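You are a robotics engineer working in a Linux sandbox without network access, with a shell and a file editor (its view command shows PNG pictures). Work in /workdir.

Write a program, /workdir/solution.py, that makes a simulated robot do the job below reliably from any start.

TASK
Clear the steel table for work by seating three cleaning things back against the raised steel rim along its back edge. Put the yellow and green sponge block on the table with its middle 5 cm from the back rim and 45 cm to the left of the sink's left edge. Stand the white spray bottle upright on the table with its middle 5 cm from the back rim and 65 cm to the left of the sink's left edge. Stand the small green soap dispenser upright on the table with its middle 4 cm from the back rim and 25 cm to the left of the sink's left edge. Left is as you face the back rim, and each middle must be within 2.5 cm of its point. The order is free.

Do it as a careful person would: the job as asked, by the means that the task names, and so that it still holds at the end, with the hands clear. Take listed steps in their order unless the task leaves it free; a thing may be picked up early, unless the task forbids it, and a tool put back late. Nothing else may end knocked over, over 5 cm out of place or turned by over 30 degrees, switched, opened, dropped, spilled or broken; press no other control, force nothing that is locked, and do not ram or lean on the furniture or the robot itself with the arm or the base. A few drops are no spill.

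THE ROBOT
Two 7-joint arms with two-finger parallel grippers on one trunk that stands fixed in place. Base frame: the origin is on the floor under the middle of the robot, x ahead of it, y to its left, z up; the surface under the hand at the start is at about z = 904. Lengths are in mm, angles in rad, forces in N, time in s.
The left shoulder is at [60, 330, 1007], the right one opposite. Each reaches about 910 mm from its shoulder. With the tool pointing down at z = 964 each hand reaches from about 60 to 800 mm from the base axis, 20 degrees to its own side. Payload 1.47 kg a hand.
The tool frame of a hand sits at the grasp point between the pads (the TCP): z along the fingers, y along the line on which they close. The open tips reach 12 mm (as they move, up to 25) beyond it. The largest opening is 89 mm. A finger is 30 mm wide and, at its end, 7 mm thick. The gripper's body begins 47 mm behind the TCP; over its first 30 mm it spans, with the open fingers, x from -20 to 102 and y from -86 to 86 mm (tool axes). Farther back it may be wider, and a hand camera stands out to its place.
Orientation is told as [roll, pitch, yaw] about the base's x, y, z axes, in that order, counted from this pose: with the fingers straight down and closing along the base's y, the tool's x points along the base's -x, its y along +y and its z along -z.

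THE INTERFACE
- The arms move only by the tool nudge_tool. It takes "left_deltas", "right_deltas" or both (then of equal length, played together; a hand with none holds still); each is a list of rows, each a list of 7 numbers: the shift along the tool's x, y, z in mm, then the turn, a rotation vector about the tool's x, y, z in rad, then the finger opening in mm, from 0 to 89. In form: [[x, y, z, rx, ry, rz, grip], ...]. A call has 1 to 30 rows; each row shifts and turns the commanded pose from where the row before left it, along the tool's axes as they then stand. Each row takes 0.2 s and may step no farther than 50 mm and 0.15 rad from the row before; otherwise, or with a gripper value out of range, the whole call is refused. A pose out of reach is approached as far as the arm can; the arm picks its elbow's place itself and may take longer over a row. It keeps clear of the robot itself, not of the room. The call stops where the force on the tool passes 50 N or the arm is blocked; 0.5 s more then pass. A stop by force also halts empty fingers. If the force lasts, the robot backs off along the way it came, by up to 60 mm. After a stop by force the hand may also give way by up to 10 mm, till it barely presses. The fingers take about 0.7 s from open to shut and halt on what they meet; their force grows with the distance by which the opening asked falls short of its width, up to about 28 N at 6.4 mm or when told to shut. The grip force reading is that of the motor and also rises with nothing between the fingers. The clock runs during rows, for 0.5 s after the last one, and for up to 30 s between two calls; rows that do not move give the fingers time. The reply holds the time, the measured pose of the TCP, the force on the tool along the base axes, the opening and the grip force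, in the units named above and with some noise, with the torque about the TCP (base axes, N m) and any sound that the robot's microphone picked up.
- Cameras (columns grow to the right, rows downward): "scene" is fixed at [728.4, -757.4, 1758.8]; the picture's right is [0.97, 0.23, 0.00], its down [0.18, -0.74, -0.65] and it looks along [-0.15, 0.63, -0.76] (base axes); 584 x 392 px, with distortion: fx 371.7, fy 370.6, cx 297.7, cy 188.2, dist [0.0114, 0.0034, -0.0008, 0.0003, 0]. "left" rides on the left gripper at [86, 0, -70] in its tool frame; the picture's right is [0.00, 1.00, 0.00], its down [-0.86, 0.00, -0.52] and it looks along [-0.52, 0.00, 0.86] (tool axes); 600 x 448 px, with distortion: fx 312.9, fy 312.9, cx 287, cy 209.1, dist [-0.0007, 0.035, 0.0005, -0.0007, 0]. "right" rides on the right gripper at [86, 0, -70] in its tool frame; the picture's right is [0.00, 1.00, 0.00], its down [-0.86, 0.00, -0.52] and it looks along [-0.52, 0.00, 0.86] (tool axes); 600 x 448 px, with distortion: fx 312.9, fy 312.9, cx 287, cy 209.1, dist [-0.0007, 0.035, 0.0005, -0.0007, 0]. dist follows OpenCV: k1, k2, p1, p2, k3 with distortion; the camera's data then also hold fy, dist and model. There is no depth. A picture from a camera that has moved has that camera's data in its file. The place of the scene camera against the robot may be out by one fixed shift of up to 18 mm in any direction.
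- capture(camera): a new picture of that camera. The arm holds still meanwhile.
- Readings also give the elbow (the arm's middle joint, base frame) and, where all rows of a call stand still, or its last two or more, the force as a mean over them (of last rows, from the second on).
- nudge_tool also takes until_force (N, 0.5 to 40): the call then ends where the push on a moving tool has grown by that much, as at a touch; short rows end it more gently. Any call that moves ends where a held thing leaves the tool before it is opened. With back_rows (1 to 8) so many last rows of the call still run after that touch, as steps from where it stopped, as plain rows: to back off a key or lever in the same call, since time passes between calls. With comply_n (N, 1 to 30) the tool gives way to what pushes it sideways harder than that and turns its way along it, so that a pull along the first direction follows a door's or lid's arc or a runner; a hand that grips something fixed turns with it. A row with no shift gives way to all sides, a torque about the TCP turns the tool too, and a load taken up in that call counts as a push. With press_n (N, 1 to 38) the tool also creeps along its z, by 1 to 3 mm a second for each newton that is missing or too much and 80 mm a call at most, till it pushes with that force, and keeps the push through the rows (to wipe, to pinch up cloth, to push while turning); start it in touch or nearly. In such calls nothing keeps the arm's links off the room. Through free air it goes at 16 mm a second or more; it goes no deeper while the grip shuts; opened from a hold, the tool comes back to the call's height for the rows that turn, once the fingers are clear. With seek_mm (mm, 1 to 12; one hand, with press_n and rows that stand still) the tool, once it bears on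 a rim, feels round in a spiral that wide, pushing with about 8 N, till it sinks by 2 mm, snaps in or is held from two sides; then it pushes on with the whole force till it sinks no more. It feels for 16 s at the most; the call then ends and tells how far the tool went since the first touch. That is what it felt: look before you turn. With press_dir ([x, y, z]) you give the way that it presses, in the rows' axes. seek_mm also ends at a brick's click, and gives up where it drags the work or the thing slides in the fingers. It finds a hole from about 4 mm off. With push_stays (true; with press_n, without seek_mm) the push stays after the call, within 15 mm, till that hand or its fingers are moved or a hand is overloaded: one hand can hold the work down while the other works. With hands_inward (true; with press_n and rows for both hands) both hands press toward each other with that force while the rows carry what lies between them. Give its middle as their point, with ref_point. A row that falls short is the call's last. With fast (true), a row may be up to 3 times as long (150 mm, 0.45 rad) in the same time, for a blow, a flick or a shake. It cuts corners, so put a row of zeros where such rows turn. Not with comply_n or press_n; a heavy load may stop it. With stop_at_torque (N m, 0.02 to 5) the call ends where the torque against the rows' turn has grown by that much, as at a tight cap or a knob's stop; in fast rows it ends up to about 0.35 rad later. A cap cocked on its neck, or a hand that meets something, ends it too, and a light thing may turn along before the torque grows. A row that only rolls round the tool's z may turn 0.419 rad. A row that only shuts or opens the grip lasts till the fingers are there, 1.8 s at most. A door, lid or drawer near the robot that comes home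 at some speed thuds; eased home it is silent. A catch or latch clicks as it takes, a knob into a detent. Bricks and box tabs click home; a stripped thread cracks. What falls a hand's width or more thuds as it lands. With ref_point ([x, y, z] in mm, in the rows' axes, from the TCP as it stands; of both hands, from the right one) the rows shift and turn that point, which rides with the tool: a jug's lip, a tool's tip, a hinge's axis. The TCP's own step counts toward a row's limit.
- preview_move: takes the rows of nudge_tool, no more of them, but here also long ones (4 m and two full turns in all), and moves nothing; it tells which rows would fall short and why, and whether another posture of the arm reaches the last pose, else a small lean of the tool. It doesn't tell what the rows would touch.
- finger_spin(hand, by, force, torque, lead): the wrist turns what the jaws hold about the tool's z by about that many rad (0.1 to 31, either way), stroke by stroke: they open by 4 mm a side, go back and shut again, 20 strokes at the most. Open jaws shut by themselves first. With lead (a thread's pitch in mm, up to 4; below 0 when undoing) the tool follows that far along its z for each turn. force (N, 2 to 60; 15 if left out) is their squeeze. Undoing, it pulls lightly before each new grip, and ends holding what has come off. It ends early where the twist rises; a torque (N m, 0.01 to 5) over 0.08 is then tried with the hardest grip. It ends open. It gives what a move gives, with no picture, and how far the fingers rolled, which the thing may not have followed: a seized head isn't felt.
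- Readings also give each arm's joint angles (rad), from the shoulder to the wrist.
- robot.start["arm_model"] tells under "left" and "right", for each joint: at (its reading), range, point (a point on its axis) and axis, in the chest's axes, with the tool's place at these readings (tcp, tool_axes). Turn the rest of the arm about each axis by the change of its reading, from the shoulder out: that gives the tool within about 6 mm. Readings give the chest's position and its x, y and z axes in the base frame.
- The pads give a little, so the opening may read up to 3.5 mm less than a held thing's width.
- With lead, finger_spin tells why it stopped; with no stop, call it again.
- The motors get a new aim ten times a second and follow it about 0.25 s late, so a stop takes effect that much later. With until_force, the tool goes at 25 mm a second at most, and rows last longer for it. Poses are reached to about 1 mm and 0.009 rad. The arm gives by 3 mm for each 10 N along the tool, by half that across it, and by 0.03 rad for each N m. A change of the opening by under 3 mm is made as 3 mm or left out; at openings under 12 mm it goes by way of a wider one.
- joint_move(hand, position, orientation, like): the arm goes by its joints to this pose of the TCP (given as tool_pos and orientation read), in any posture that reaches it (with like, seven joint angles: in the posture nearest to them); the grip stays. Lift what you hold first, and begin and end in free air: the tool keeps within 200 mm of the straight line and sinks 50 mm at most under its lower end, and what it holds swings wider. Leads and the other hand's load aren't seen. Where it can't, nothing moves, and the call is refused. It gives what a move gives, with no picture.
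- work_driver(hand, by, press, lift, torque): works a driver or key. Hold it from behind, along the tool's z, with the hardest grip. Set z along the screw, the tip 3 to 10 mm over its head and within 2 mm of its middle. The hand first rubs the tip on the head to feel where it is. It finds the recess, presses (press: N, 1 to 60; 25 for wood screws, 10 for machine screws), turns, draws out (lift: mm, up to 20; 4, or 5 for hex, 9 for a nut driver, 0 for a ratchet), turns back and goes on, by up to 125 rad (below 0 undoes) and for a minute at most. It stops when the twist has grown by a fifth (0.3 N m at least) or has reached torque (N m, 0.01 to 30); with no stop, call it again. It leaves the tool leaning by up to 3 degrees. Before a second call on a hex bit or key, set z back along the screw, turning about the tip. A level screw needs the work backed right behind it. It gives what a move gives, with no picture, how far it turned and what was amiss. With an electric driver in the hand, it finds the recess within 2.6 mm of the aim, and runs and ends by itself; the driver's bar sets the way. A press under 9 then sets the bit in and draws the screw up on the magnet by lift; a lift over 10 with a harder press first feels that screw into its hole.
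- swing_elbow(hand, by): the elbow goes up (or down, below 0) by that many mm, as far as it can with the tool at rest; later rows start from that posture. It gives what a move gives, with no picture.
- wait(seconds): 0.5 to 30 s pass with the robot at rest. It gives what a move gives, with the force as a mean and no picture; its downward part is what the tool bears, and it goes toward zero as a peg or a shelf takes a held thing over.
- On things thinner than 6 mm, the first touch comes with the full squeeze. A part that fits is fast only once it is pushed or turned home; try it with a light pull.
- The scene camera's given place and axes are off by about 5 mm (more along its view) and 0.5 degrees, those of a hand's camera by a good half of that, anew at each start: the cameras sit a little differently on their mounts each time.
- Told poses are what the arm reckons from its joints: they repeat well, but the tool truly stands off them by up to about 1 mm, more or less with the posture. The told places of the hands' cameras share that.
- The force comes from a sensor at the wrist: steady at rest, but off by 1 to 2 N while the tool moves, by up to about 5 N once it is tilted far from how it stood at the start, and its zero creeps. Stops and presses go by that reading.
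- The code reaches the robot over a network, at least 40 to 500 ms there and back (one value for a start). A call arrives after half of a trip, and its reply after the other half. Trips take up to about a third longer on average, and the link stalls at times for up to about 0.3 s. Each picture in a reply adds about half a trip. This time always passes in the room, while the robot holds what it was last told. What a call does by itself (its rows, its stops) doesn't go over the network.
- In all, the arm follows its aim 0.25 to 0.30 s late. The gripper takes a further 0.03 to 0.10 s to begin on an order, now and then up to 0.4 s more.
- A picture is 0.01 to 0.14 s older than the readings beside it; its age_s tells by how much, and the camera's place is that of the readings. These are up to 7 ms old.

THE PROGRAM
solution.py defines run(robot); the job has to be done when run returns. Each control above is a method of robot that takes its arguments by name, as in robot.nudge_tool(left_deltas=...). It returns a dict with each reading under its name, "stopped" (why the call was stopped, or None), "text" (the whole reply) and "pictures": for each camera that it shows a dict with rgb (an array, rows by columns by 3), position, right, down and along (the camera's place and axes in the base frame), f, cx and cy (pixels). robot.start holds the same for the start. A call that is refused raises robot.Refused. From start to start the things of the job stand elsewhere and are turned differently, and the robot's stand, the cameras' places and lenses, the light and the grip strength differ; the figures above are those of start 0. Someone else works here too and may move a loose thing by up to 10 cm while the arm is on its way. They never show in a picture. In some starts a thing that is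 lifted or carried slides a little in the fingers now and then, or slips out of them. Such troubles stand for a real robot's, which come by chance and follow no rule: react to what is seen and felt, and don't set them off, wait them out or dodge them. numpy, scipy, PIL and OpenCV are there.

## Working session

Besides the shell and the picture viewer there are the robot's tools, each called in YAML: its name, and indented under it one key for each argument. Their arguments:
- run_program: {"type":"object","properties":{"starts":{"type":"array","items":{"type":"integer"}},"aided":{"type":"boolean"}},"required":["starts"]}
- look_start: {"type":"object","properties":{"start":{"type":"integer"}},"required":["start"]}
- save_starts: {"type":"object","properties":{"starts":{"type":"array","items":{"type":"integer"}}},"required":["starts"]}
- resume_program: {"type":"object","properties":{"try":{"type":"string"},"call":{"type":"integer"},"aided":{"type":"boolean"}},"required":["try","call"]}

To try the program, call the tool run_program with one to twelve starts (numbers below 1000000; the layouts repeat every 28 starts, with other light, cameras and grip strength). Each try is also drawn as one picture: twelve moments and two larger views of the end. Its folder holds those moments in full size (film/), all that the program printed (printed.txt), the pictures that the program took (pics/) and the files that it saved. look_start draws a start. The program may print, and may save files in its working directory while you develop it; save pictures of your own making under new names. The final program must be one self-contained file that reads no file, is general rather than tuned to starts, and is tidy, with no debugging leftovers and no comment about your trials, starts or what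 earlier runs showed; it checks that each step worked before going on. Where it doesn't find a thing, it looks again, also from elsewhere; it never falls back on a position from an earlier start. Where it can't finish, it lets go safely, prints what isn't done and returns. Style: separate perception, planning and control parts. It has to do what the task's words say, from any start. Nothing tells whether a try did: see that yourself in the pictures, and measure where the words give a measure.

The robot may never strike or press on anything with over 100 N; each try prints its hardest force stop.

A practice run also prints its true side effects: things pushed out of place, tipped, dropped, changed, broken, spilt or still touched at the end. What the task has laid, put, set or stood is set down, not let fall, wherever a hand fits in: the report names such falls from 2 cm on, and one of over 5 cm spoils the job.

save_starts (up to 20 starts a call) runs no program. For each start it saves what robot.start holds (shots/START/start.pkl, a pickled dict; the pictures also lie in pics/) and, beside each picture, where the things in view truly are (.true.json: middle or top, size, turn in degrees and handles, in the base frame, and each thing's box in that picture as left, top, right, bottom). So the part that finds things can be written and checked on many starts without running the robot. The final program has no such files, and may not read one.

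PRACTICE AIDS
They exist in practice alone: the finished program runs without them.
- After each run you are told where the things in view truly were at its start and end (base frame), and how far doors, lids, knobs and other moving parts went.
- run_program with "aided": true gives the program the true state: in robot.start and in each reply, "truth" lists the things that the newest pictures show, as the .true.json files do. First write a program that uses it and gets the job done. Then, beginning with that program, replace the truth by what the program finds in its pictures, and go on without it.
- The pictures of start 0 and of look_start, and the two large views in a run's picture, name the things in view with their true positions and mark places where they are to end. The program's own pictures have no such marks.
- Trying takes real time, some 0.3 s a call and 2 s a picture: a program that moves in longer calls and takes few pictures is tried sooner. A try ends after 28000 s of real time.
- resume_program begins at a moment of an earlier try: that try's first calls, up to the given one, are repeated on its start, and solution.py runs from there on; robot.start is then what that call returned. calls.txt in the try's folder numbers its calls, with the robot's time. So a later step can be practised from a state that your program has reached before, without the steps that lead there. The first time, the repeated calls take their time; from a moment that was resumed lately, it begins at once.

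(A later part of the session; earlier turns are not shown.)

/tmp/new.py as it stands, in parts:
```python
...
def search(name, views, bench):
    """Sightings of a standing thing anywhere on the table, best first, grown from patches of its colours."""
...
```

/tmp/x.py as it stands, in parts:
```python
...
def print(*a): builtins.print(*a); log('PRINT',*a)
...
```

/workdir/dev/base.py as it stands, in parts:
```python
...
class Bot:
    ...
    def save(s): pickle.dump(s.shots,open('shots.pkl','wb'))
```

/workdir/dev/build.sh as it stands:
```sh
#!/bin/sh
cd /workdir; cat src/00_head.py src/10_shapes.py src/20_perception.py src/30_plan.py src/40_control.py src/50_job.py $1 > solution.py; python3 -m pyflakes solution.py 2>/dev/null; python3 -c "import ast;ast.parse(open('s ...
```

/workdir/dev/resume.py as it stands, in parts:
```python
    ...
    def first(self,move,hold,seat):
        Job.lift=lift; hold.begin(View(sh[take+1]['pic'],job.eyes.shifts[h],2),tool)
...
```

View /workdir/runs/040_start156/film.png

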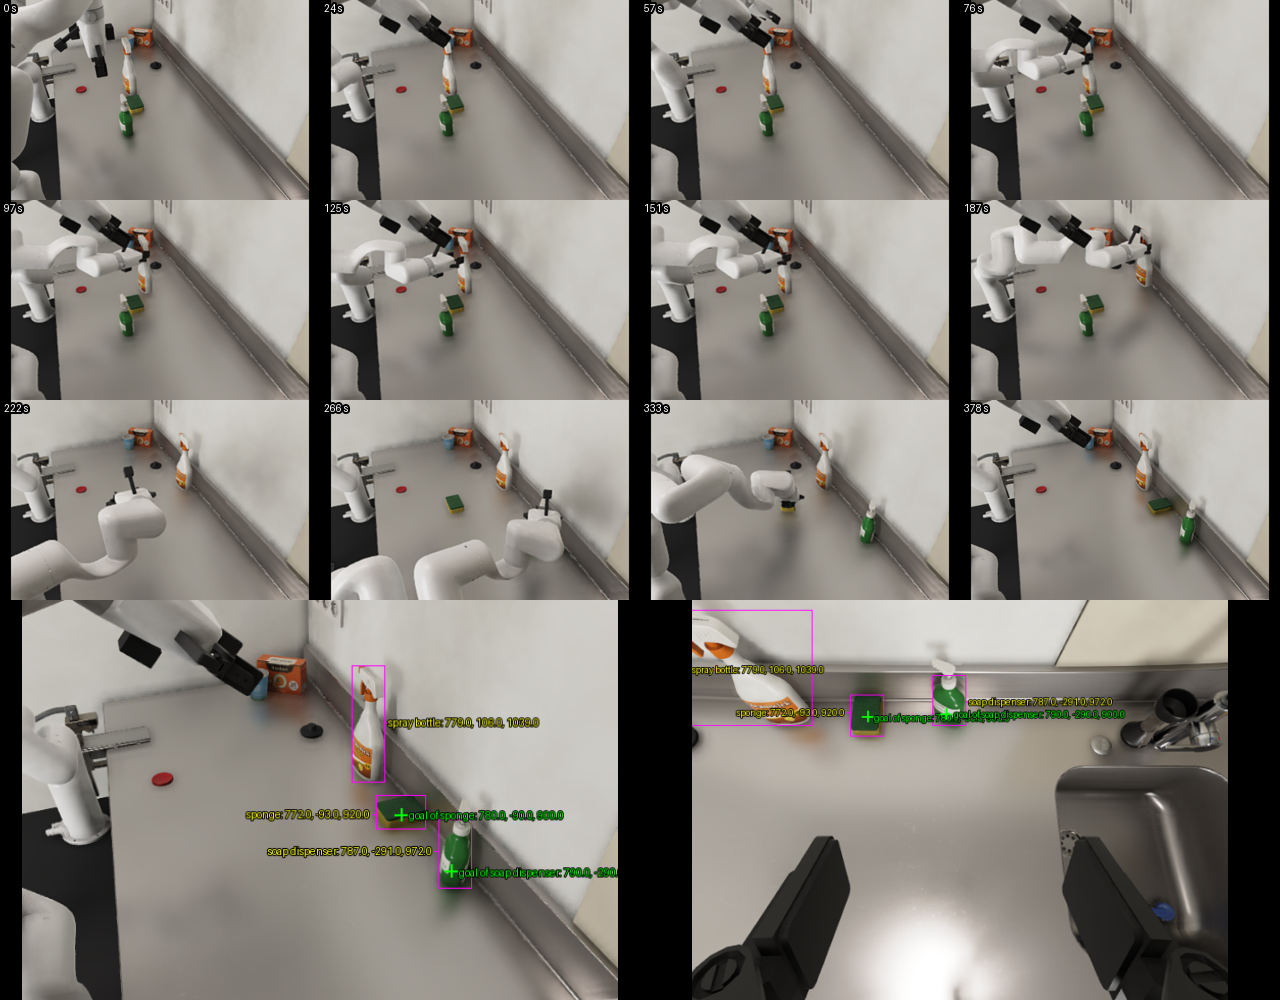

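```bash
cd /workdir && ls runs/040_start156 runs/040_start156/pics | head -100; sed -n 20,110p runs/040_start156/calls.txt | cut -c1-200
```

```text
runs/040_start156:
calls.txt
film
film.png
pics
printed.txt
solution.py

runs/040_start156/pics:
000_left.json
000_left.png
000_right.json
000_right.png
000_scene.json
000_scene.png
005_left.json
005_left.png
010_right.json
010_right.png
011_left.json
011_left.png
012_right.json
012_right.png
015_left.json
015_left.png
020_right.json
020_right.png
025_left.json
025_left.png
030_right.json
030_right.png
035_left.json
035_left.png
037_left.json
037_left.png
040_left.json
040_left.png
042_left.json
042_left.png
045_left.json
045_left.png
047_left.json
047_left.png
051_left.json
051_left.png
053_left.json
053_left.png
059_left.json
059_left.png
085_left.json
085_left.png
090_left.json
090_left.png
096_left.json
096_left.png
097_right.json
097_right.png
099_left.json
099_left.png
101_left.json
101_left.png
104_left.json
104_left.png
106_left.json
106_left.png
108_left.json
108_left.png
111_left.json
111_left.png
114_left.json
114_left.png
116_left.json
116_left.png
122_left.json
122_left.png
128_left.json
128_left.png
134_left.json
134_left.png
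151_left.json
151_left.png
157_left.json
157_left.png
158_right.json
158_right.png
160_right.json
160_right.png
163_right.json
163_right.png
165_right.json
165_right.png
167_right.json
167_right.png
169_right.json
169_right.png
173_right.json
173_right.png
175_right.json
175_right.png
178_right.json
20 38.6 s capture
21 41.6 s nudge_tool
22 42.4 s joint_move
23 44.2 s nudge_tool
24 44.3 s capture
25 46.3 s nudge_tool
26 47.1 s joint_move
27 56.6 s nudge_tool
28 56.6 s capture
29 58.9 s nudge_tool
30 59.0 s capture
31 62.6 s nudge_tool
32 62.7 s capture
33 66.3 s nudge_tool
34 66.3 s capture
35 69.5 s nudge_tool
36 69.6 s capture
37 72.2 s nudge_tool
38 72.2 s capture
39 73.4 s wait
40 75.5 s nudge_tool
41 75.6 s capture
42 78.0 s nudge_tool
43 78.1 s capture
44 80.2 s wait
45 81.3 s wait
46 82.4 s wait
47 86.2 s nudge_tool
48 86.3 s capture
49 88.1 s wait
50 89.2 s wait
51 90.3 s wait
52 91.4 s wait
53 92.4 s wait
54 96.6 s nudge_tool
55 99.3 s nudge_tool
56 101.0 s nudge_tool
57 104.2 s nudge_tool
58 106.0 s nudge_tool
59 107.0 s wait
60 108.3 s nudge_tool
61 109.3 s wait
62 110.6 s nudge_tool
63 111.6 s wait
64 112.8 s nudge_tool
65 113.9 s wait
66 115.2 s nudge_tool
67 116.2 s wait
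68 117.4 s nudge_tool
69 117.5 s capture
70 118.9 s wait
71 121.0 s nudge_tool
72 125.2 s nudge_tool
73 125.3 s capture
74 127.5 s nudge_tool
75 130.3 s nudge_tool
76 131.7 s nudge_tool
77 132.8 s joint_move
78 132.9 s capture
79 133.1 s capture
80 136.1 s nudge_tool
81 136.1 s capture
82 138.4 s nudge_tool
83 138.5 s capture
84 141.9 s nudge_tool
85 142.0 s capture
86 145.6 s nudge_tool
87 145.6 s capture
88 148.7 s nudge_tool
89 148.7 s capture
90 151.3 s nudge_tool
91 151.4 s capture
92 152.6 s wait
93 155.0 s nudge_tool
94 155.0 s capture
95 157.4 s nudge_tool
96 157.4 s capture
97 159.4 s wait
98 160.4 s wait
99 161.5 s wait
100 165.4 s nudge_tool
101 165.5 s capture
102 167.2 s wait
103 168.3 s wait
104 169.4 s wait
105 173.3 s nudge_tool
106 173.4 s capture
107 175.1 s wait
108 176.2 s wait
109 177.2 s wait
110 179.8 s nudge_tool
```

```bash
cd /workdir && python3 -c "
from PIL import Image
d='runs/040_start156/pics/'
fs=['045_left','047_left','051_left','053_left','059_left','085_left','090_left','096_left','106_left']
im=Image.new('RGB',(1500,1119))
for i,f in enumerate(fs): im.paste(Image.open(d+f+'.png').resize((500,373)),(500*(i%3),373*(i//3)))
im.save('/tmp/m156.png')
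"; ls runs/040_start149/pics | grep png | tr '\n' ' '; awk '{printf "%s", substr($4,1,1)}' runs/040_start149/calls.txt; echo; awk '{printf "%s", substr($4,1,1)}' runs/040_start148/calls.txt
```

```text
000_left.png 000_right.png 000_scene.png 006_left.png 013_right.png 015_left.png 016_right.png 019_left.png 024_right.png 029_left.png 034_right.png 040_right.png 043_right.png 046_right.png 048_right.png 051_right.png 054_right.png 057_right.png 061_right.png 065_right.png 069_right.png 073_right.png 077_right.png 088_right.png 091_right.png 097_left.png 098_right.png 101_right.png 103_right.png 106_right.png 108_right.png 111_right.png 113_right.png 115_right.png 119_right.png 121_right.png 124_right.png 128_right.png 131_right.png 135_right.png 138_right.png 142_right.png 145_right.png 149_right.png 152_right.png 155_right.png 159_right.png 170_right.png 175_left.png 176_right.png 178_right.png 181_right.png 183_right.png 185_right.png 187_right.png 190_right.png 193_right.png 198_right.png 216_right.png 220_left.png 221_right.png 223_left.png 226_left.png 228_left.png 230_left.png 232_left.png 234_left.png 238_left.png 240_left.png 245_left.png 251_left.png 256_left.png 261_left.png 267_left.png 272_left.png 277_left.png 283_left.png 299_left.png 304_left.png 305_right.png nnnjcnnnjcccncnjncnjncnjncnjncncncncncwncncwncwncwncwncwncwwnnnnwncncnnnjccncncncncncncncwncncwncwncwncwncwncwncwncwncwncwncwncwwnnnnwnncnnjccncncncncncwncncwwwncwwwnwwwwnnnnwnncnnjccncncncncncncwncncwwwncwwwncwwwncwwwncwwwncwwwncwwwncwwwncwwwwwwnnnnnwnncnnnjcc
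nnnjcnnnjcccncnjncnjncnjncnjncncncncncwncncwwwncwwwncwwwncwwwwwwnnnnwnncnnnjccncncncncncwncncwnwwnnnnwncncncnnnjccncncncncncwncncwncwncwncwwnnnnwncncnnnjccncncncncncncwncncwncwncwncwncwncwncwncwwnnnnwnncnnjcc
```

View /tmp/m156.png

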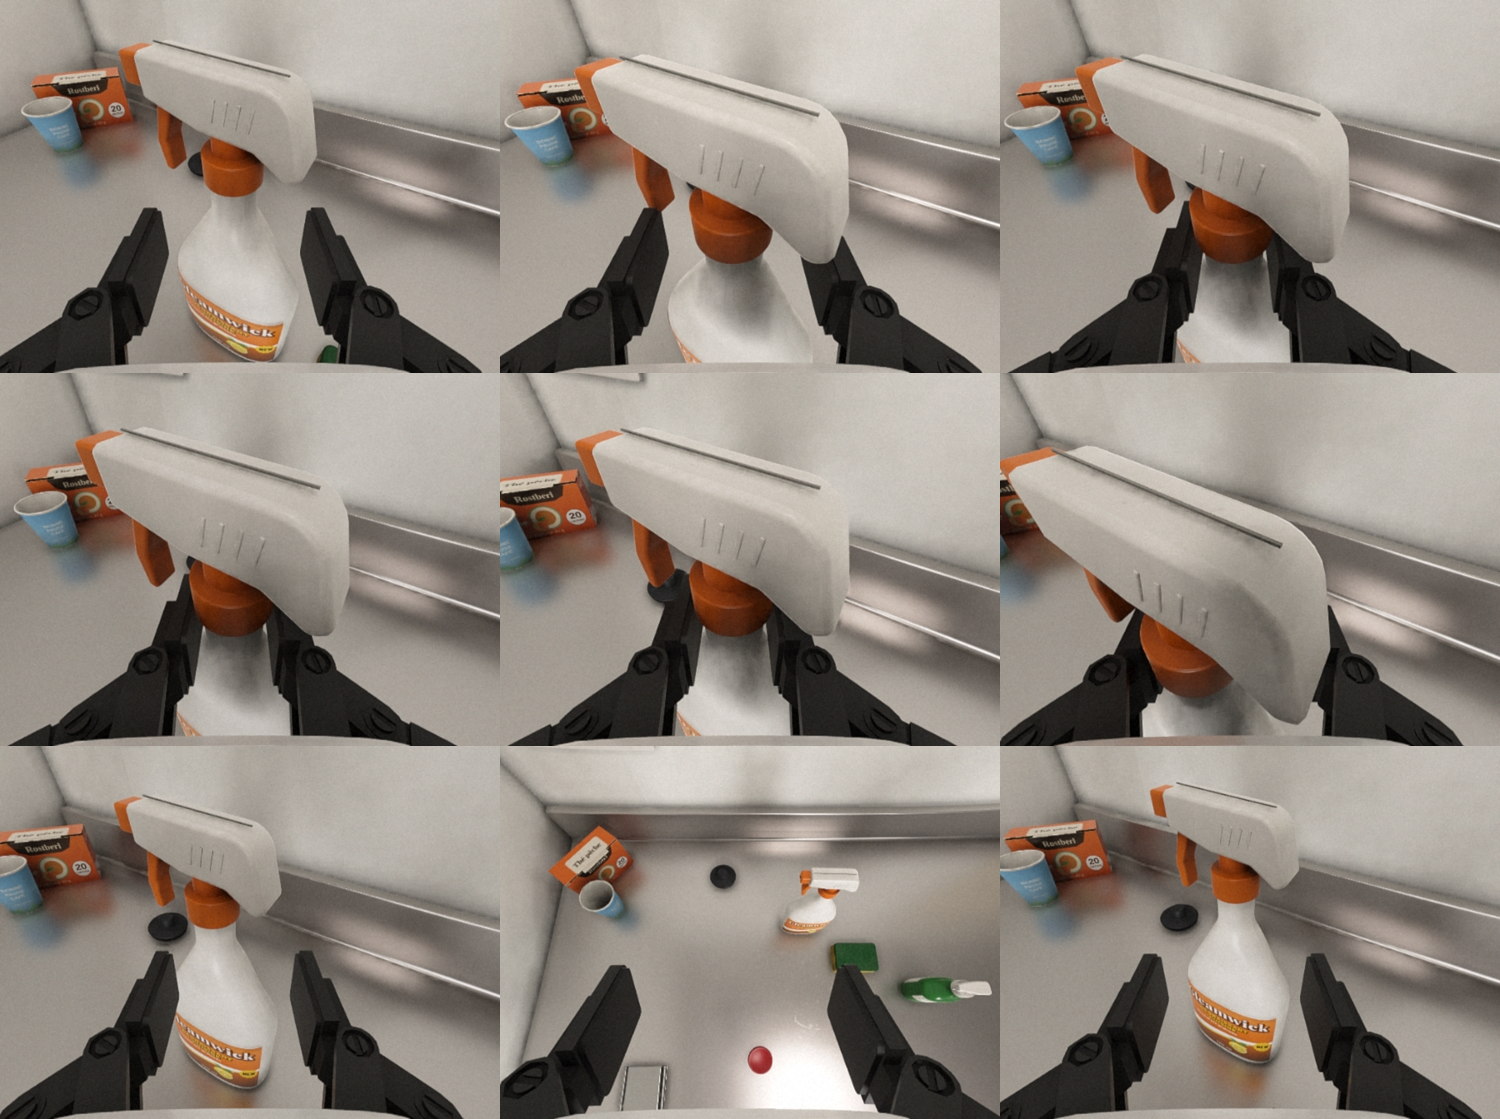

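View /workdir/runs/040_start149/film.png

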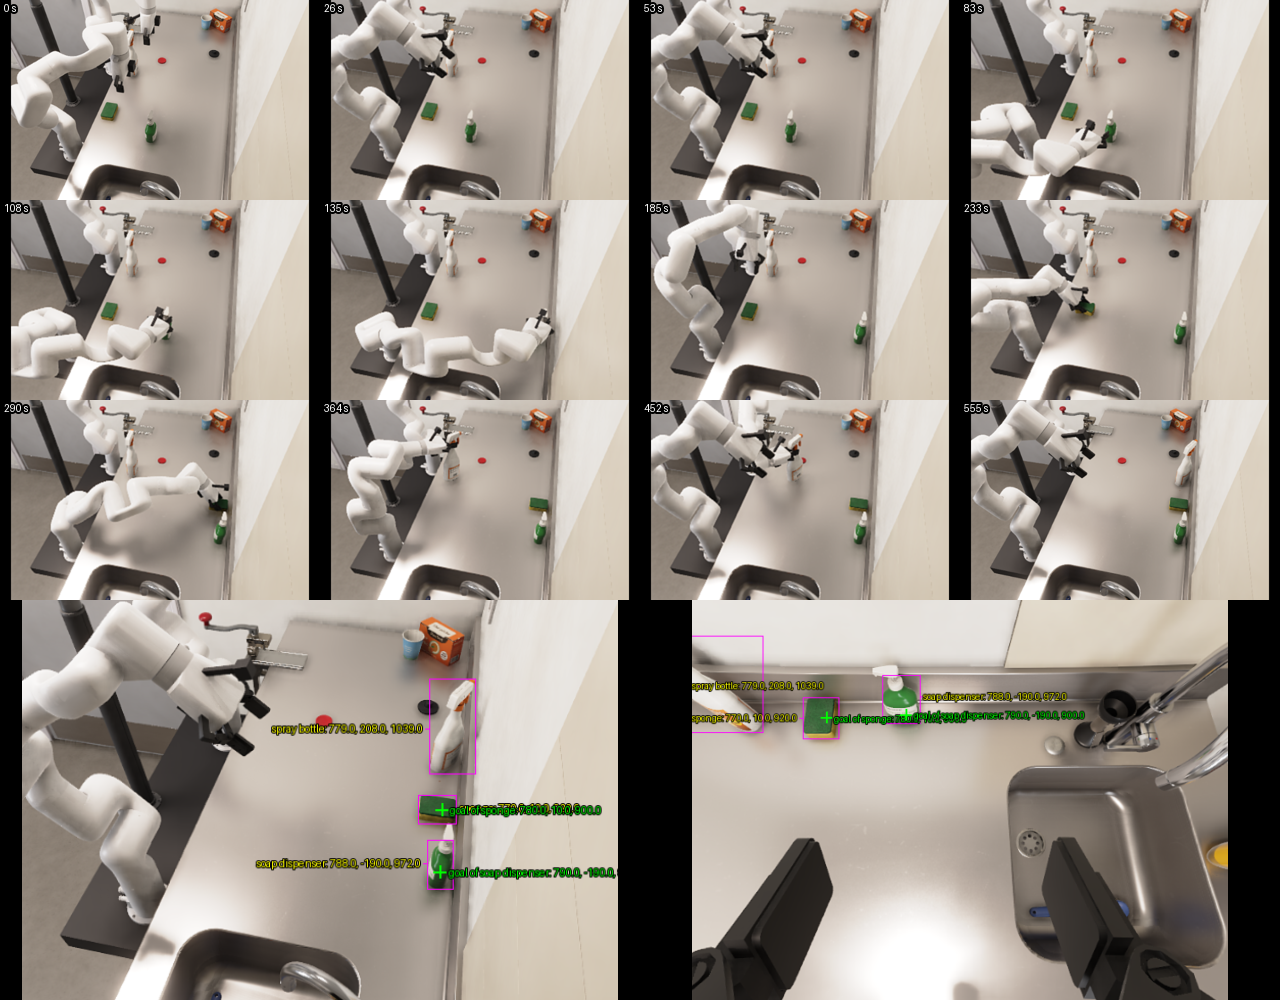

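```bash
cd /workdir && cat dev/rec.py && dev/build.sh dev/rec.py
```

```text
import pickle,time,builtins
LOG=open('log.txt','w')
def log(*a): builtins.print(*a,file=LOG,flush=True)
def print(*a): builtins.print(*a); log('PRINT',*a)
np.set_printoptions(precision=1,suppress=True,linewidth=200)
def true_pose(n,t):
    c=np.array(t['centre'],float)
    if n==SPONGE:
        k=np.array(t['corners']); e=max([k[1]-k[0],k[2]-k[1]],key=np.linalg.norm); yaw=np.arctan2(e[1],e[0])
    else: yaw=np.radians(t['yaw']+180)
    f=on_table(c[0],c[1],yaw); return f.shifted(-(f.R@SHAPES[n].middle)*(1,1,0))
class Rec:
    def __init__(s,robot): s.r=robot; s.start=robot.start; s.Refused=robot.Refused; s.truth={}; s.note(robot.start); s.shots=[]; s.last=robot.start
    def note(s,r):
        for t in r.get('truth',[]):
            o=s.truth.get(t['name'])
            if o and not t['name'].startswith(s.watch or '#') and 'centre' in t and np.linalg.norm(np.subtract(t['centre'],o['centre']))>3: log('TRUTH CHANGE',t['name'],o['centre'],t['centre'],o.get('yaw'),t.get('yaw'),t.get('tilt'))
            s.truth[t['name']]=t
    def __getattr__(s,n):
        f=getattr(s.r,n)
        def g(**k):
            try: r=f(**k)
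            except s.Refused as e: log('REFUSED',n,e); raise
            s.note(r)
            if n=='capture': s.shots.append(dict(cam=k['camera'],pic=r['pictures'][k['camera']],truth=dict(s.truth),reading={a:b for a,b in s.last.items() if a not in('pictures','truth','text')},tag=s.tag,watch=s.watch)); log('      shot',len(s.shots)-1,k['camera'],s.tag)
            elif 'clock' in r:
                s.last=r; h=s.h=s.h if n=='wait' else 'left' if 'left_deltas' in k or k.get('hand')=='left' else 'right'
                extra=[l[:90] for l in r['text'].split('\n') if not l.startswith(('left','right','clock','chest'))]
                log('   ',r['clock'],h[0],r[h+'_tool_pos'],'F',r[h+'_force'],'M',r[h+'_moment'],'g',r[h+'_opening'],r[h+'_finger_force'],s.show(),*extra)
            return r
        return g
    tag=''; watch=None; h='left'
    def show(s):
        t=s.truth.get(s.watch)
        return '' if t is None else (t['centre'],t.get('yaw'),t.get('tilt'))
REC=None
def tagged(cls,name):
    f=getattr(cls,name)
    def g(self,*a):
        old=REC.tag; REC.tag={'close_in':'take'}.get(name,name)
        if name=='make':
            m=a[0]; REC.watch=m.name; log('MOVE',m.name,m.arm.hand,'seat',m.seat[:3],np.degrees(m.seat[3:]),'place',m.place[:3],np.degrees(m.place[3:]),'miss %.0f'%self.world.with_thing(m.name,m.target).miss(m.name))
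        t0=time.process_time()
        try: return f(self,*a)
        finally:
            REC.tag=old
            if name=='make': REC.watch=None
            if name in('survey','let_go','seat_anew'): log(name.upper(),'cpu %.0f'%(time.process_time()-t0),state(self.world))
    setattr(cls,name,g)
def err(n,p):
    if p is None: return 'None'
    if n not in REC.truth: return '%s'%p.p[:2]
    P=true_pose(n,REC.truth[n]); k=1+(n==SPONGE); return '%s %.0f'%((p.p-P.p)[:2],wrap((p.yaw-P.yaw)*k)/k/DEG)
def state(w):
    T=REC.truth.get('steel table top'); out=''
    if w.bench is not None: out+='bench %s %.1f'%(w.bench.p[:2]-(np.add(T['top'][:2],(340,-470)) if T else 0),w.bench.yaw/DEG)
    for n in SHAPES: out+=' | %s %s miss %.0f'%(n[:3],err(n,w.things.get(n)),w.miss(n))
    return out+' litter %s'%np.array(w.litter).round().tolist()
for _n in ('survey','make','approach','close_in','carry','let_go','seat_anew','withdraw','unfold'): tagged(Job,_n)
_sd=Job.set_down
def sd(self,*a):
    log('SET_DOWN'); return _sd(self,*a)
Job.set_down=sd
_track=track
def track(name,views,things,bench):
    p=_track(name,views,things,bench)
    if p is not None or name==REC.watch or REC.tag=='survey': log('        track',name[:3],err(name,p))
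    return p
_find_slip=find_slip
def find_slip(name,view,tool,load,last):
    s=_find_slip(name,view,tool,load,last); t=REC.truth.get(name)
    log('        slip',None if s is None else s/(1,1,DEG,DEG,DEG),'true rel',t and tool.inward(t['centre']),t and t.get('tilt')); return s
_run=run
def run(robot):
    global REC
    REC=Rec(robot)
    try: _run(REC)
    finally: pickle.dump((robot.start,REC.shots),open('shots.pkl','wb'))

_gw=Driver.give_way
def gw(self,hand,free,floor):
    log('   give_way',self.force(hand)-free); _gw(self,hand,free,floor)
Driver.give_way=gw

_fs=Driver.weight_offset
def fs(self,hand):
    r=_fs(self,hand); log('   SWING',SPRAY_SWING*r); return r
Driver.weight_offset=fs
1668 solution.py
```

run_program:
  starts: [156,149]
  aided: true

```text
start 156: the program ran to its end; ended at 389 s after 230 calls; force stops 0; side effects: none; picture: runs/041_start156/film.png
truly, at the start (base frame, mm): sponge middle [497.0, 27.0, 920.0]; steel table top top [490.0, -70.0, 904.0], turned -90.0 degrees; spray bottle middle [513.0, 162.0, 1039.0], turned -90.0 degrees; soap dispenser middle [425.0, -114.0, 972.0], turned -90.0 degrees; soap dispenser pump middle [425.0, -104.0, 1062.0], slid to -0.0 (shut 0.0, open 13.0); spray bottle trigger middle [513.0, 199.0, 1129.0], turned to -0.0 degrees (shut 0.0, open 20.0); red jar lid middle [280.0, 250.0, 907.0], turned -90.0 degrees
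truly, at the end (base frame, mm): sponge middle [773.0, -92.0, 920.0]; steel table top top [490.0, -70.0, 904.0], turned -90.0 degrees; spray bottle middle [780.0, 108.0, 1039.0], turned -90.0 degrees; soap dispenser middle [788.0, -292.0, 972.0], turned -115.0 degrees
truly, parts that move: soap dispenser pump slides from 0 (shut) to 13 (open) mm: -0 at the start, -0 to 0.3 on the way, -0 at the end; spray bottle trigger turns from 0 (shut) to 20 (open) degrees: -0 at the start, -0 to -0 on the way, -0 at the end; tap spout turns from 0 (shut) to 140 (open) degrees: 0 at the start, 0 to 0 on the way, 0 at the end
Starting over with the soap dispenser: right arm: stopped in row 6 (right hand): the held thing left the tool; the commanded pose is now the measured one.
Starting over with the soap dispenser: right arm: stopped in row 6 (right hand): the held thing left the tool; the commanded pose is now the measured one.

start 149: the program ran to its end; ended at 433 s after 208 calls; force stops 0; side effects: none; picture: runs/041_start149/film.png
truly, at the start (base frame, mm): sponge middle [216.0, -155.0, 920.0]; steel table top top [490.0, 30.0, 904.0], turned -90.0 degrees; spray bottle middle [248.0, 177.0, 1039.0], turned -90.0 degrees; soap dispenser middle [462.0, -251.0, 972.0], turned -90.0 degrees; spray bottle trigger middle [248.0, 214.0, 1129.0], turned to -0.0 degrees (shut 0.0, open 20.0); soap dispenser pump middle [462.0, -241.0, 1062.0], slid to -0.0 (shut 0.0, open 13.0); red jar lid middle [398.0, 307.0, 907.0], turned -90.0 degrees
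truly, at the end (base frame, mm): sponge middle [771.0, 10.0, 920.0]; steel table top top [490.0, 30.0, 904.0], turned -90.0 degrees; spray bottle middle [779.0, 209.0, 1039.0], turned -102.0 degrees; soap dispenser middle [789.0, -192.0, 972.0], turned -90.0 degrees
truly, parts that move: spray bottle trigger turns from 0 (shut) to 20 (open) degrees: -0 at the start, -0 to -0 on the way, -0 at the end; soap dispenser pump slides from 0 (shut) to 13 (open) mm: -0 at the start, -0 to -0 on the way, -0 at the end; tap spout turns from 0 (shut) to 140 (open) degrees: 0 at the start, 0 to 0 on the way, 0 at the end
```

```bash
cd /workdir && grep -n "MOVE soap" -A48 runs/041_start156/log.txt | cut -c1-230 | head -120; cat > solution.py <<'EOF'
def run(robot):
    r = robot.start
    for k in ("clock", "left_tool_pos", "left_orientation", "left_force", "left_moment", "left_opening", "left_finger_force", "stopped"):
        print(k, r.get(k))
    for t in r.get("truth", []):
        if t["name"] == "spray bottle": print(t["centre"], t.get("yaw"), t.get("tilt"))
    c = robot.capture(camera="left")
    for t in c.get("truth", []):
        if t["name"] == "spray bottle": print(t["centre"], t.get("yaw"), t.get("tilt"))
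EOF
```

```text
113:MOVE soap dispenser right seat [ 425.7 -124.4 1034.8] [90.  0. 70.] place [ 782.3 -300.5 1034.8] [60.  0. 70.] miss 1
114-    143.7 r [426.1, -204.3, 1244.2] F [-0.3, 0.1, 0.1] M [-0.04, 0.02, -0.07] g 66.0 0.1 ([425.0, -114.0, 972.0], -90.0, 0)
115-      shot 23 right approach
116-        track spo [2.1 3. ] 0
117-        track soa [ 0.7 -0.1] 0
118-        track spr [2.7 3. ] -1
119-    148.2 r [425.0, -204.5, 1153.7] F [-0.9, -0.1, 0.4] M [-0.06, -0.01, -0.15] g 66.0 0.2 ([425.0, -114.0, 972.0], -90.0, 0)
120-      shot 24 right approach
121-        track spo [1.8 1.8] 0
122-        track soa [ 0.7 -0.7] 1
123-        track spr [4.  6.1] 0
124-    152.6 r [425.3, -204.5, 1064.0] F [-0.7, 0.3, 0.2] M [-0.06, -0.01, -0.11] g 66.0 0.1 ([425.0, -114.0, 972.0], -90.0, 0)
125-      shot 25 right approach
126-        track spo [1.3 2.5] 0
127-        track soa [ 0.7 -0.1] 0
128-    155.9 r [425.8, -162.2, 1048.0] F [-0.7, 0.4, 0.3] M [-0.06, 0.0, -0.12] g 66.0 0.1 ([425.0, -114.0, 972.0], -90.0, 0)
129-      shot 26 right take
130-        track soa [ 0.1 -0.1] -1
131-    158.6 r [425.9, -123.6, 1035.3] F [-0.7, 0.4, 0.1] M [-0.04, -0.01, -0.13] g 66.0 0.1 ([425.0, -114.0, 972.0], -90.0, 0)
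132-      shot 27 right take
133-        track soa [0.7 0.5] -2
134-    159.8 r [426.0, -123.7, 1035.5] F [-0.6, 0.4, 0.1] M [-0.03, 0.01, -0.1] g 66.0 0.0 ([425.0, -114.0, 972.0], -90.0, 0)
135-    161.8 r [425.9, -123.8, 1035.5] F [-1.0, 0.1, 0.1] M [-0.02, -0.02, -0.13] g 30.8 27.8 ([426.0, -114.0, 973.0], -90.0, 0)
136-      shot 28 right carry
137-        slip [0.  0.  0.  0.8 0. ] true rel [-55.4  -0.2  30.6] 0
138-    164.2 r [426.2, -124.3, 1060.1] F [-0.6, 0.2, 0.0] M [-0.06, 0.0, -0.12] g 21.6 27.6 ([425.0, -114.0, 974.0], -90.0, 1) stopped in row 6 (right hand): the held thing left the tool; the commanded pose is now the
139-    165.3 r [426.2, -124.1, 1059.5] F [-0.7, 0.3, 0.1] M [-0.06, 0.0, -0.12] g 21.6 27.6 ([425.0, -114.0, 973.0], -90.0, 1)
140-    168.3 r [426.7, -124.1, 1060.5] F [-0.7, 0.3, 0.2] M [-0.04, 0.01, -0.12] g 55.6 0.0 ([425.0, -114.0, 972.0], -90.0, 0)
141-      shot 29 right let_go
142-        track soa [0.2 0.1] -0
143-    172.7 r [425.9, -203.8, 1089.2] F [-0.7, 0.5, 0.1] M [-0.05, 0.0, -0.13] g 55.6 0.1 ([425.0, -114.0, 972.0], -90.0, 0)
144-      shot 30 right let_go
145-        track soa [-0.1  0.3] -0
146-LET_GO cpu 0 bench [-1.2 -1.5] 0.0 | spr [-0.9 -0.4] 0 miss 1 | soa [-0.1  0.3] -0 miss 405 | spo [0.8 0.7] 0 miss 305 litter [[707.0, 338.0, 35.0, 30.0], [282.0, 248.0, 28.0, 8.0]]
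147-PRINT Starting over with the soap dispenser: right arm: stopped in row 6 (right hand): the held thing left the tool; the commanded pose is now the measured one.
148-    174.9 r [426.2, -203.1, 1244.5] F [-0.5, 0.4, 0.0] M [-0.04, 0.01, -0.09] g 55.6 0.0 ([425.0, -114.0, 972.0], -90.0, 0)
149-    179.1 r [400.7, -297.8, 1413.4] F [0.1, 0.0, 0.4] M [-0.01, 0.07, 0.0] g 55.6 0.0 ([425.0, -114.0, 972.0], -90.0, 0)
150-    180.8 r [400.5, -297.5, 1413.3] F [0.0, -0.1, 0.4] M [0.0, 0.06, 0.03] g 88.4 0.1 ([425.0, -114.0, 972.0], -90.0, 0)
151-    181.6 r [399.4, -297.2, 1414.5] F [0.1, -0.2, 0.2] M [0.01, 0.04, 0.03] g 88.4 0.2 ([425.0, -114.0, 972.0], -90.0, 0)
152-      shot 31 left survey
153-      shot 32 right survey
154-        track spr [-1.2  0.4] 1
155-        track soa [-0.2  2.2] -1
156-        track spo [ 0.1 -0.9] 0
157-SURVEY cpu 0 bench [-1.2 -1.5] 0.0 | spr [-0.9 -0.4] 0 miss 1 | soa [-0.1  0.3] -0 miss 405 | spo [0.8 0.7] 0 miss 305 litter [[707.0, 338.0, 35.0, 30.0], [282.0, 248.0, 28.0, 8.0]]
158:MOVE soap dispenser right seat [ 424.8 -124.  1034.8] [89.8  0.  70. ] place [ 782.3 -300.5 1034.8] [60.  0. 70.] miss 1
159-    186.5 r [425.4, -203.3, 1243.0] F [-0.5, 0.5, -0.2] M [-0.02, 0.02, -0.09] g 65.6 0.0 ([425.0, -114.0, 972.0], -90.0, 0)
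160-      shot 33 right approach
161-        track spo [1.8 1.8] 0
162-        track soa [ 0.5 -0.3] -0
163-        track spr [2.2 2.6] -1
164-    190.9 r [424.6, -203.9, 1154.5] F [-0.7, 0.3, 0.0] M [-0.02, 0.0, -0.11] g 65.6 0.1 ([425.0, -114.0, 972.0], -90.0, 0)
165-      shot 34 right approach
166-        track spo [2.1 3. ] -1
167-        track soa [ 0.5 -0.4] 1
168-        track spr [4.1 7.9] 0
169-    195.4 r [423.7, -203.8, 1064.3] F [-0.5, 0.3, 0.2] M [-0.05, 0.02, -0.09] g 65.6 0.0 ([425.0, -114.0, 972.0], -90.0, 0)
170-      shot 35 right approach
171-        track spo [1.7 3.7] 0
172-        track soa [ 0.5 -0.4] -0
173-    198.6 r [425.4, -162.7, 1047.8] F [-0.4, 0.5, 0.3] M [-0.07, 0.02, -0.09] g 65.6 0.1 ([425.0, -114.0, 972.0], -90.0, 0)
174-      shot 36 right take
175-        track soa [-0.1  0.3] -0
176-    201.3 r [425.5, -125.0, 1034.5] F [-0.6, 0.4, 0.1] M [-0.03, 0.01, -0.09] g 65.6 0.1 ([425.0, -114.0, 972.0], -90.0, 0)
177-      shot 37 right take
178-        track soa [-0.1  0.3] -0
179-    202.5 r [425.6, -125.2, 1034.8] F [-0.6, 0.5, 0.1] M [-0.05, 0.01, -0.1] g 65.6 0.1 ([425.0, -114.0, 972.0], -90.0, 0)
180-    204.8 r [425.7, -125.2, 1035.0] F [-0.8, 0.3, 0.1] M [-0.04, -0.01, -0.11] g 30.8 28.0 ([425.0, -114.0, 973.0], -90.0, 0)
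181-      shot 38 right carry
182-        slip [-0.6  1.6  0.8  0.8  0. ] true rel [-54.2  -1.   32. ] 0
183-    208.1 r [425.5, -124.3, 1061.0] F [-0.6, 0.6, 0.7] M [-0.05, -0.01, -0.1] g 21.6 28.0 ([425.0, -113.0, 973.0], -90.0, 0) stopped in row 6 (right hand): the held thing left the tool; the commanded pose is now the
184-    209.2 r [425.5, -124.3, 1061.0] F [-0.7, 0.6, 0.9] M [-0.07, -0.01, -0.11] g 21.6 27.7 ([425.0, -113.0, 973.0], -90.0, 0)
185-    212.2 r [425.5, -124.4, 1060.9] F [-0.5, 0.3, 0.1] M [-0.05, 0.02, -0.1] g 55.6 0.0 ([425.0, -113.0, 972.0], -90.0, 0)
186-      shot 39 right let_go
187-        track soa [ 0.4 -0. ] -0
188-    216.6 r [425.5, -204.5, 1089.2] F [-0.6, 0.4, 0.1] M [-0.04, 0.01, -0.11] g 55.6 0.0 ([425.0, -113.0, 972.0], -90.0, 0)
189-      shot 40 right let_go
190-        track soa [ 0.6 -0.4] -0
191-LET_GO cpu 0 bench [-1.2 -1.5] 0.0 | spr [-0.9 -0.4] 0 miss 1 | soa [ 0.6 -0.4] -0 miss 405 | spo [0.8 0.7] 0 miss 305 litter [[707.0, 338.0, 35.0, 30.0], [282.0, 248.0, 28.0, 8.0]]
192-PRINT Starting over with the soap dispenser: right arm: stopped in row 6 (right hand): the held thing left the tool; the commanded pose is now the measured one.
193-    218.8 r [425.4, -203.9, 1244.7] F [-0.3, 0.2, 0.3] M [-0.05, 0.02, -0.07] g 55.6 0.1 ([425.0, -113.0, 972.0], -90.0, 0)
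194-    223.0 r [400.3, -297.2, 1413.4] F [0.2, 0.0, 0.4] M [0.0, 0.07, 0.01] g 55.6 0.0 ([425.0, -113.0, 972.0], -90.0, 0)
195-    224.6 r [400.3, -297.1, 1413.3] F [-0.1, -0.2, 0.6] M [0.01, 0.06, 0.04] g 88.4 0.1 ([425.0, -113.0, 972.0], -90.0, 0)
196-    225.4 r [400.3, -297.1, 1413.3] F [0.1, 0.1, 0.5] M [-0.02, 0.08, 0.01] g 88.4 0.0 ([425.0, -113.0, 972.0], -90.0, 0)
197-      shot 41 left survey
198-      shot 42 right survey
199-        track spr [-1.2  0.4] 1
200-        track soa [0.4 2.1] -0
201-        track spo [0.3 0.5] 0
202-SURVEY cpu 0 bench [-1.2 -1.5] 0.0 | spr [-0.9 -0.4] 0 miss 1 | soa [ 0.6 -0.4] -0 miss 405 | spo [0.8 0.7] 0 miss 305 litter [[707.0, 338.0, 35.0, 30.0], [282.0, 248.0, 28.0, 8.0]]
203:MOVE soap dispenser right seat [ 425.5 -123.8 1034.8] [89.7  0.  70. ] place [ 782.3 -300.5 1034.8] [60.  0. 70.] miss 1
204-    230.3 r [424.6, -204.1, 1244.5] F [-0.4, 0.6, 0.2] M [-0.05, 0.02, -0.08] g 65.6 0.1 ([425.0, -113.0, 972.0], -90.0, 0)
205-      shot 43 right approach
206-        track spo [1.8 1.8] 0
207-        track soa [ 1.2 -0.5] 2
208-        track spr [2.2 3.5] -1
209-    234.7 r [424.3, -203.9, 1153.5] F [-0.7, 0.3, 0.2] M [-0.05, 0.01, -0.12] g 65.6 0.1 ([425.0, -113.0, 972.0], -90.0, 0)
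210-      shot 44 right approach
211-        track spo [1.4 2.5] 0
212-        track soa [ 1.2 -0.5] 1
213-        track spr [4.5 6.5] -2
214-    239.2 r [424.7, -203.1, 1064.2] F [-0.4, 0.2, 0.3] M [-0.05, 0.02, -0.08] g 65.6 0.1 ([425.0, -113.0, 972.0], -90.0, 0)
215-      shot 45 right approach
216-        track spo [1.4 2.5] 0
217-        track soa [ 1.2 -0.5] 1
218-    242.4 r [426.3, -161.6, 1048.9] F [-0.7, 0.4, 0.5] M [-0.09, 0.0, -0.11] g 65.6 0.0 ([425.0, -113.0, 972.0], -90.0, 0)
219-      shot 46 right take
220-        track soa [ 0.6 -0.4] 1
221-    245.1 r [425.5, -124.1, 1034.0] F [-0.4, 0.4, 0.0] M [-0.02, 0.02, -0.08] g 65.6 0.1 ([425.0, -113.0, 972.0], -90.0, 0)
222-      shot 47 right take
223-        track soa [0.6 0.2] -0
224-    246.3 r [425.4, -124.2, 1034.3] F [-0.4, 0.2, 0.2] M [-0.03, 0.02, -0.08] g 65.6 0.0 ([425.0, -113.0, 972.0], -90.0, 0)
225-    248.3 r [425.4, -124.3, 1034.2] F [-0.8, 0.1, 0.3] M [-0.04, -0.01, -0.1] g 30.8 27.6 ([425.0, -113.0, 973.0], -90.0, 0)
226-      shot 48 right carry
227-        slip [ 0.  4. -3.  0.  0.] true rel [-53.9  -0.2  31.1] 0
228-    250.6 r [426.7, -123.3, 1061.3] F [-0.6, 0.5, -2.6] M [-0.08, 0.0, -0.1] g 30.8 27.9 ([427.0, -113.0, 999.0], -90.0, 0)
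229-      shot 49 right carry
230-        slip [ 0.  4. -3.  0.  0.] true rel [-55.1   0.1  30.9] 0
231-        track spo [0.8 0.7] 0
232-    252.2 r [426.7, -123.3, 1061.0] F [-0.6, 0.3, -2.8] M [-0.04, 0.01, -0.11] g 30.8 27.0 ([427.0, -113.0, 999.0], -90.0, 0)
```

resume_program:
  try: "040_start156"
  call: 46
  aided: true

```text
start 156: the program ran to its end; ended at 82 s after 1 calls; force stops 0; side effects: spray is still touched; picture: runs/042_start156/film.png
truly, at the start (base frame, mm): sponge middle [497.0, 27.0, 920.0]; steel table top top [490.0, -70.0, 904.0], turned -90.0 degrees; spray bottle middle [513.0, 162.0, 1039.0], turned -90.0 degrees; soap dispenser middle [425.0, -114.0, 972.0], turned -90.0 degrees; soap dispenser pump middle [425.0, -104.0, 1062.0], slid to -0.0 (shut 0.0, open 13.0); spray bottle trigger middle [513.0, 199.0, 1129.0], turned to -0.0 degrees (shut 0.0, open 20.0); red jar lid middle [280.0, 250.0, 907.0], turned -90.0 degrees
truly, at the end (base frame, mm): sponge middle [497.0, 27.0, 920.0]; steel table top top [490.0, -70.0, 904.0], turned -90.0 degrees; spray bottle middle [513.0, 162.0, 1065.0], turned -90.0 degrees; soap dispenser middle [425.0, -114.0, 972.0], turned -90.0 degrees; spray bottle trigger middle [513.0, 199.0, 1156.0], turned to -0.0 degrees (shut 0.0, open 20.0); soap dispenser pump middle [425.0, -104.0, 1062.0], slid to -0.0 (shut 0.0, open 13.0); red jar lid middle [280.0, 250.0, 907.0], turned -90.0 degrees; sink plug middle [711.0, 337.0, 918.0], turned -90.0 degrees
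truly, parts that move: soap dispenser pump slides from 0 (shut) to 13 (open) mm: -0 at the start, -0 to -0 on the way, -0 at the end; spray bottle trigger turns from 0 (shut) to 20 (open) degrees: -0 at the start, -0 to -0 on the way, -0 at the end
clock 82.4
left_tool_pos [504.2, 154.7, 1128.2]
left_orientation [0.005, 1.397, -2.613]
left_force [0.1, 1.1, -8.6]
left_moment [-0.02, -0.06, -0.15]
left_opening 32.4
left_finger_force 27.9
stopped None
[513.0, 162.0, 1065.0] -90.0 0
[513.0, 162.0, 1065.0] -90.0 0
```

resume_program:
  try: "040_start156"
  call: 53
  aided: true

```text
start 156: the program ran to its end; ended at 93 s after 1 calls; force stops 0; side effects: spray is still touched; picture: runs/043_start156/film.png
truly, at the start (base frame, mm): sponge middle [497.0, 27.0, 920.0]; steel table top top [490.0, -70.0, 904.0], turned -90.0 degrees; spray bottle middle [513.0, 162.0, 1039.0], turned -90.0 degrees; soap dispenser middle [425.0, -114.0, 972.0], turned -90.0 degrees; soap dispenser pump middle [425.0, -104.0, 1062.0], slid to -0.0 (shut 0.0, open 13.0); spray bottle trigger middle [513.0, 199.0, 1129.0], turned to -0.0 degrees (shut 0.0, open 20.0); red jar lid middle [280.0, 250.0, 907.0], turned -90.0 degrees
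truly, at the end (base frame, mm): sponge middle [497.0, 27.0, 920.0]; steel table top top [490.0, -70.0, 904.0], turned -90.0 degrees; spray bottle middle [587.0, 144.0, 1066.0], turned -90.0 degrees; soap dispenser middle [425.0, -114.0, 972.0], turned -90.0 degrees; spray bottle trigger middle [587.0, 181.0, 1156.0], turned to -0.0 degrees (shut 0.0, open 20.0); soap dispenser pump middle [425.0, -104.0, 1062.0], slid to -0.0 (shut 0.0, open 13.0); sink plug middle [711.0, 337.0, 918.0], turned -90.0 degrees; red jar lid middle [280.0, 250.0, 907.0], turned -90.0 degrees
truly, parts that move: soap dispenser pump slides from 0 (shut) to 13 (open) mm: -0 at the start, -0 to -0 on the way, -0 at the end; spray bottle trigger turns from 0 (shut) to 20 (open) degrees: -0 at the start, -0 to -0 on the way, -0 at the end
clock 92.4
left_tool_pos [577.5, 136.1, 1128.7]
left_orientation [0.007, 1.397, -2.613]
left_force [-0.4, 1.2, -7.8]
left_moment [-0.08, 0.04, -0.21]
left_opening 32.4
left_finger_force 27.9
stopped None
[587.0, 144.0, 1066.0] -90.0 0
[587.0, 144.0, 1066.0] -90.0 0
```

resume_program:
  try: "040_start156"
  call: 59
  aided: true

```text
start 156: the program ran to its end; ended at 107 s after 1 calls; force stops 0; side effects: spray trigger is still touched; picture: runs/044_start156/film.png
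truly, at the start (base frame, mm): sponge middle [497.0, 27.0, 920.0]; steel table top top [490.0, -70.0, 904.0], turned -90.0 degrees; spray bottle middle [513.0, 162.0, 1039.0], turned -90.0 degrees; soap dispenser middle [425.0, -114.0, 972.0], turned -90.0 degrees; soap dispenser pump middle [425.0, -104.0, 1062.0], slid to -0.0 (shut 0.0, open 13.0); spray bottle trigger middle [513.0, 199.0, 1129.0], turned to -0.0 degrees (shut 0.0, open 20.0); red jar lid middle [280.0, 250.0, 907.0], turned -90.0 degrees
truly, at the end (base frame, mm): sponge middle [497.0, 27.0, 920.0]; steel table top top [490.0, -70.0, 904.0], turned -90.0 degrees; spray bottle middle [590.0, 155.0, 1041.0], turned -91.0 degrees; soap dispenser middle [425.0, -114.0, 972.0], turned -90.0 degrees; spray bottle trigger middle [593.0, 198.0, 1129.0], turned to -0.0 degrees (shut 0.0, open 20.0); sink plug middle [711.0, 337.0, 918.0], turned -90.0 degrees; soap dispenser pump middle [425.0, -104.0, 1062.0], slid to -0.0 (shut 0.0, open 13.0); red jar lid middle [280.0, 250.0, 907.0], turned -90.0 degrees
truly, parts that move: soap dispenser pump slides from 0 (shut) to 13 (open) mm: -0 at the start, -0 to -0 on the way, -0 at the end; spray bottle trigger turns from 0 (shut) to 20 (open) degrees: -0 at the start, -0 to -0 on the way, -0 at the end
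clock 107.0
left_tool_pos [597.2, 152.2, 1101.3]
left_orientation [0.021, 1.397, -2.597]
left_force [-0.2, -0.6, -1.3]
left_moment [-0.04, -0.11, -0.12]
left_opening 56.0
left_finger_force 0.0
stopped None
[590.0, 155.0, 1041.0] -91.0 5
[590.0, 155.0, 1041.0] -91.0 5
```

resume_program:
  try: "040_start156"
  call: 70
  aided: true

```text
start 156: the program ran to its end; ended at 119 s after 1 calls; force stops 0; side effects: spray is still touched; picture: runs/045_start156/film.png
truly, at the start (base frame, mm): sponge middle [497.0, 27.0, 920.0]; steel table top top [490.0, -70.0, 904.0], turned -90.0 degrees; spray bottle middle [513.0, 162.0, 1039.0], turned -90.0 degrees; soap dispenser middle [425.0, -114.0, 972.0], turned -90.0 degrees; soap dispenser pump middle [425.0, -104.0, 1062.0], slid to -0.0 (shut 0.0, open 13.0); spray bottle trigger middle [513.0, 199.0, 1129.0], turned to -0.0 degrees (shut 0.0, open 20.0); red jar lid middle [280.0, 250.0, 907.0], turned -90.0 degrees
truly, at the end (base frame, mm): sponge middle [497.0, 27.0, 920.0]; steel table top top [490.0, -70.0, 904.0], turned -90.0 degrees; spray bottle middle [587.0, 144.0, 1039.0], turned -91.0 degrees; soap dispenser middle [425.0, -114.0, 972.0], turned -90.0 degrees; spray bottle trigger middle [589.0, 181.0, 1129.0], turned to -0.0 degrees (shut 0.0, open 20.0); sink plug middle [711.0, 337.0, 918.0], turned -90.0 degrees; soap dispenser pump middle [425.0, -104.0, 1062.0], slid to -0.0 (shut 0.0, open 13.0); red jar lid middle [280.0, 250.0, 907.0], turned -90.0 degrees
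truly, parts that move: soap dispenser pump slides from 0 (shut) to 13 (open) mm: -0 at the start, -0 to -0 on the way, -0 at the end; spray bottle trigger turns from 0 (shut) to 20 (open) degrees: -0 at the start, -0 to -0 on the way, -0 at the end
clock 118.9
left_tool_pos [602.7, 136.1, 1101.3]
left_orientation [0.017, 1.397, -2.6]
left_force [-0.4, 1.9, -0.5]
left_moment [-0.02, -0.09, -0.18]
left_opening 56.4
left_finger_force 0.5
stopped None
[587.0, 144.0, 1039.0] -91.0 0
[587.0, 144.0, 1039.0] -91.0 0
```

```bash
cd /workdir && dev/build.sh && cat > dev/sw.py <<'EOF'
import glob,re,numpy as np
rows=[]
for f in sorted(glob.glob('runs/*/log.txt')):
    L=open(f).read().split('\n'); cur=None; slip=None; first=None; last_true=None
    for i,l in enumerate(L):
        if l.startswith('MOVE'): cur=l[5:8]; first=None
        m=re.search(r'slip (\[.*?\]|None) true rel \[(.*)\] (\S+)',l)
        if m and cur=='spr':
            slip=None if m.group(1)=='None' else np.array(m.group(1).strip('[]').split(),float)
            rel=np.array(m.group(2).split(),float); tilt=m.group(3)
            if L[i-1].strip().startswith('shot') and 'g ' in L[i-2] and 'g 5' in L[i-3]+' ' or 'g 6' in L[i-3] or first is None: first=(slip,rel)
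        m=re.search(r'SWING \[(.*)\]',l)
        if m and cur=='spr' and first is not None:
            s=np.array(m.group(1).split(),float)
            rows.append((f.split('/')[1],np.linalg.norm(s),tilt,np.linalg.norm(rel-first[1]),None if slip is None or first[0] is None else (slip-first[0]).round(1)))
a=np.array([r[1] for r in rows if r[3]<4])
print(len(rows),len(a),np.percentile(a,[50,75,90,95,99,100]).round(1))
for r in rows:
    if r[1]>15 or r[3]>=4: print(r[0],'swing %.0f'%r[1],'tilt',r[2],'true move %.0f'%r[3],r[4])
EOF
python3 dev/sw.py | head -120
```

```text
1578 solution.pyTraceback (most recent call last):
  File "/workdir/dev/sw.py", line 14, in <module>
    s=np.array(m.group(1).split(),float)
ValueError: could not convert string to float: '0.]'
```

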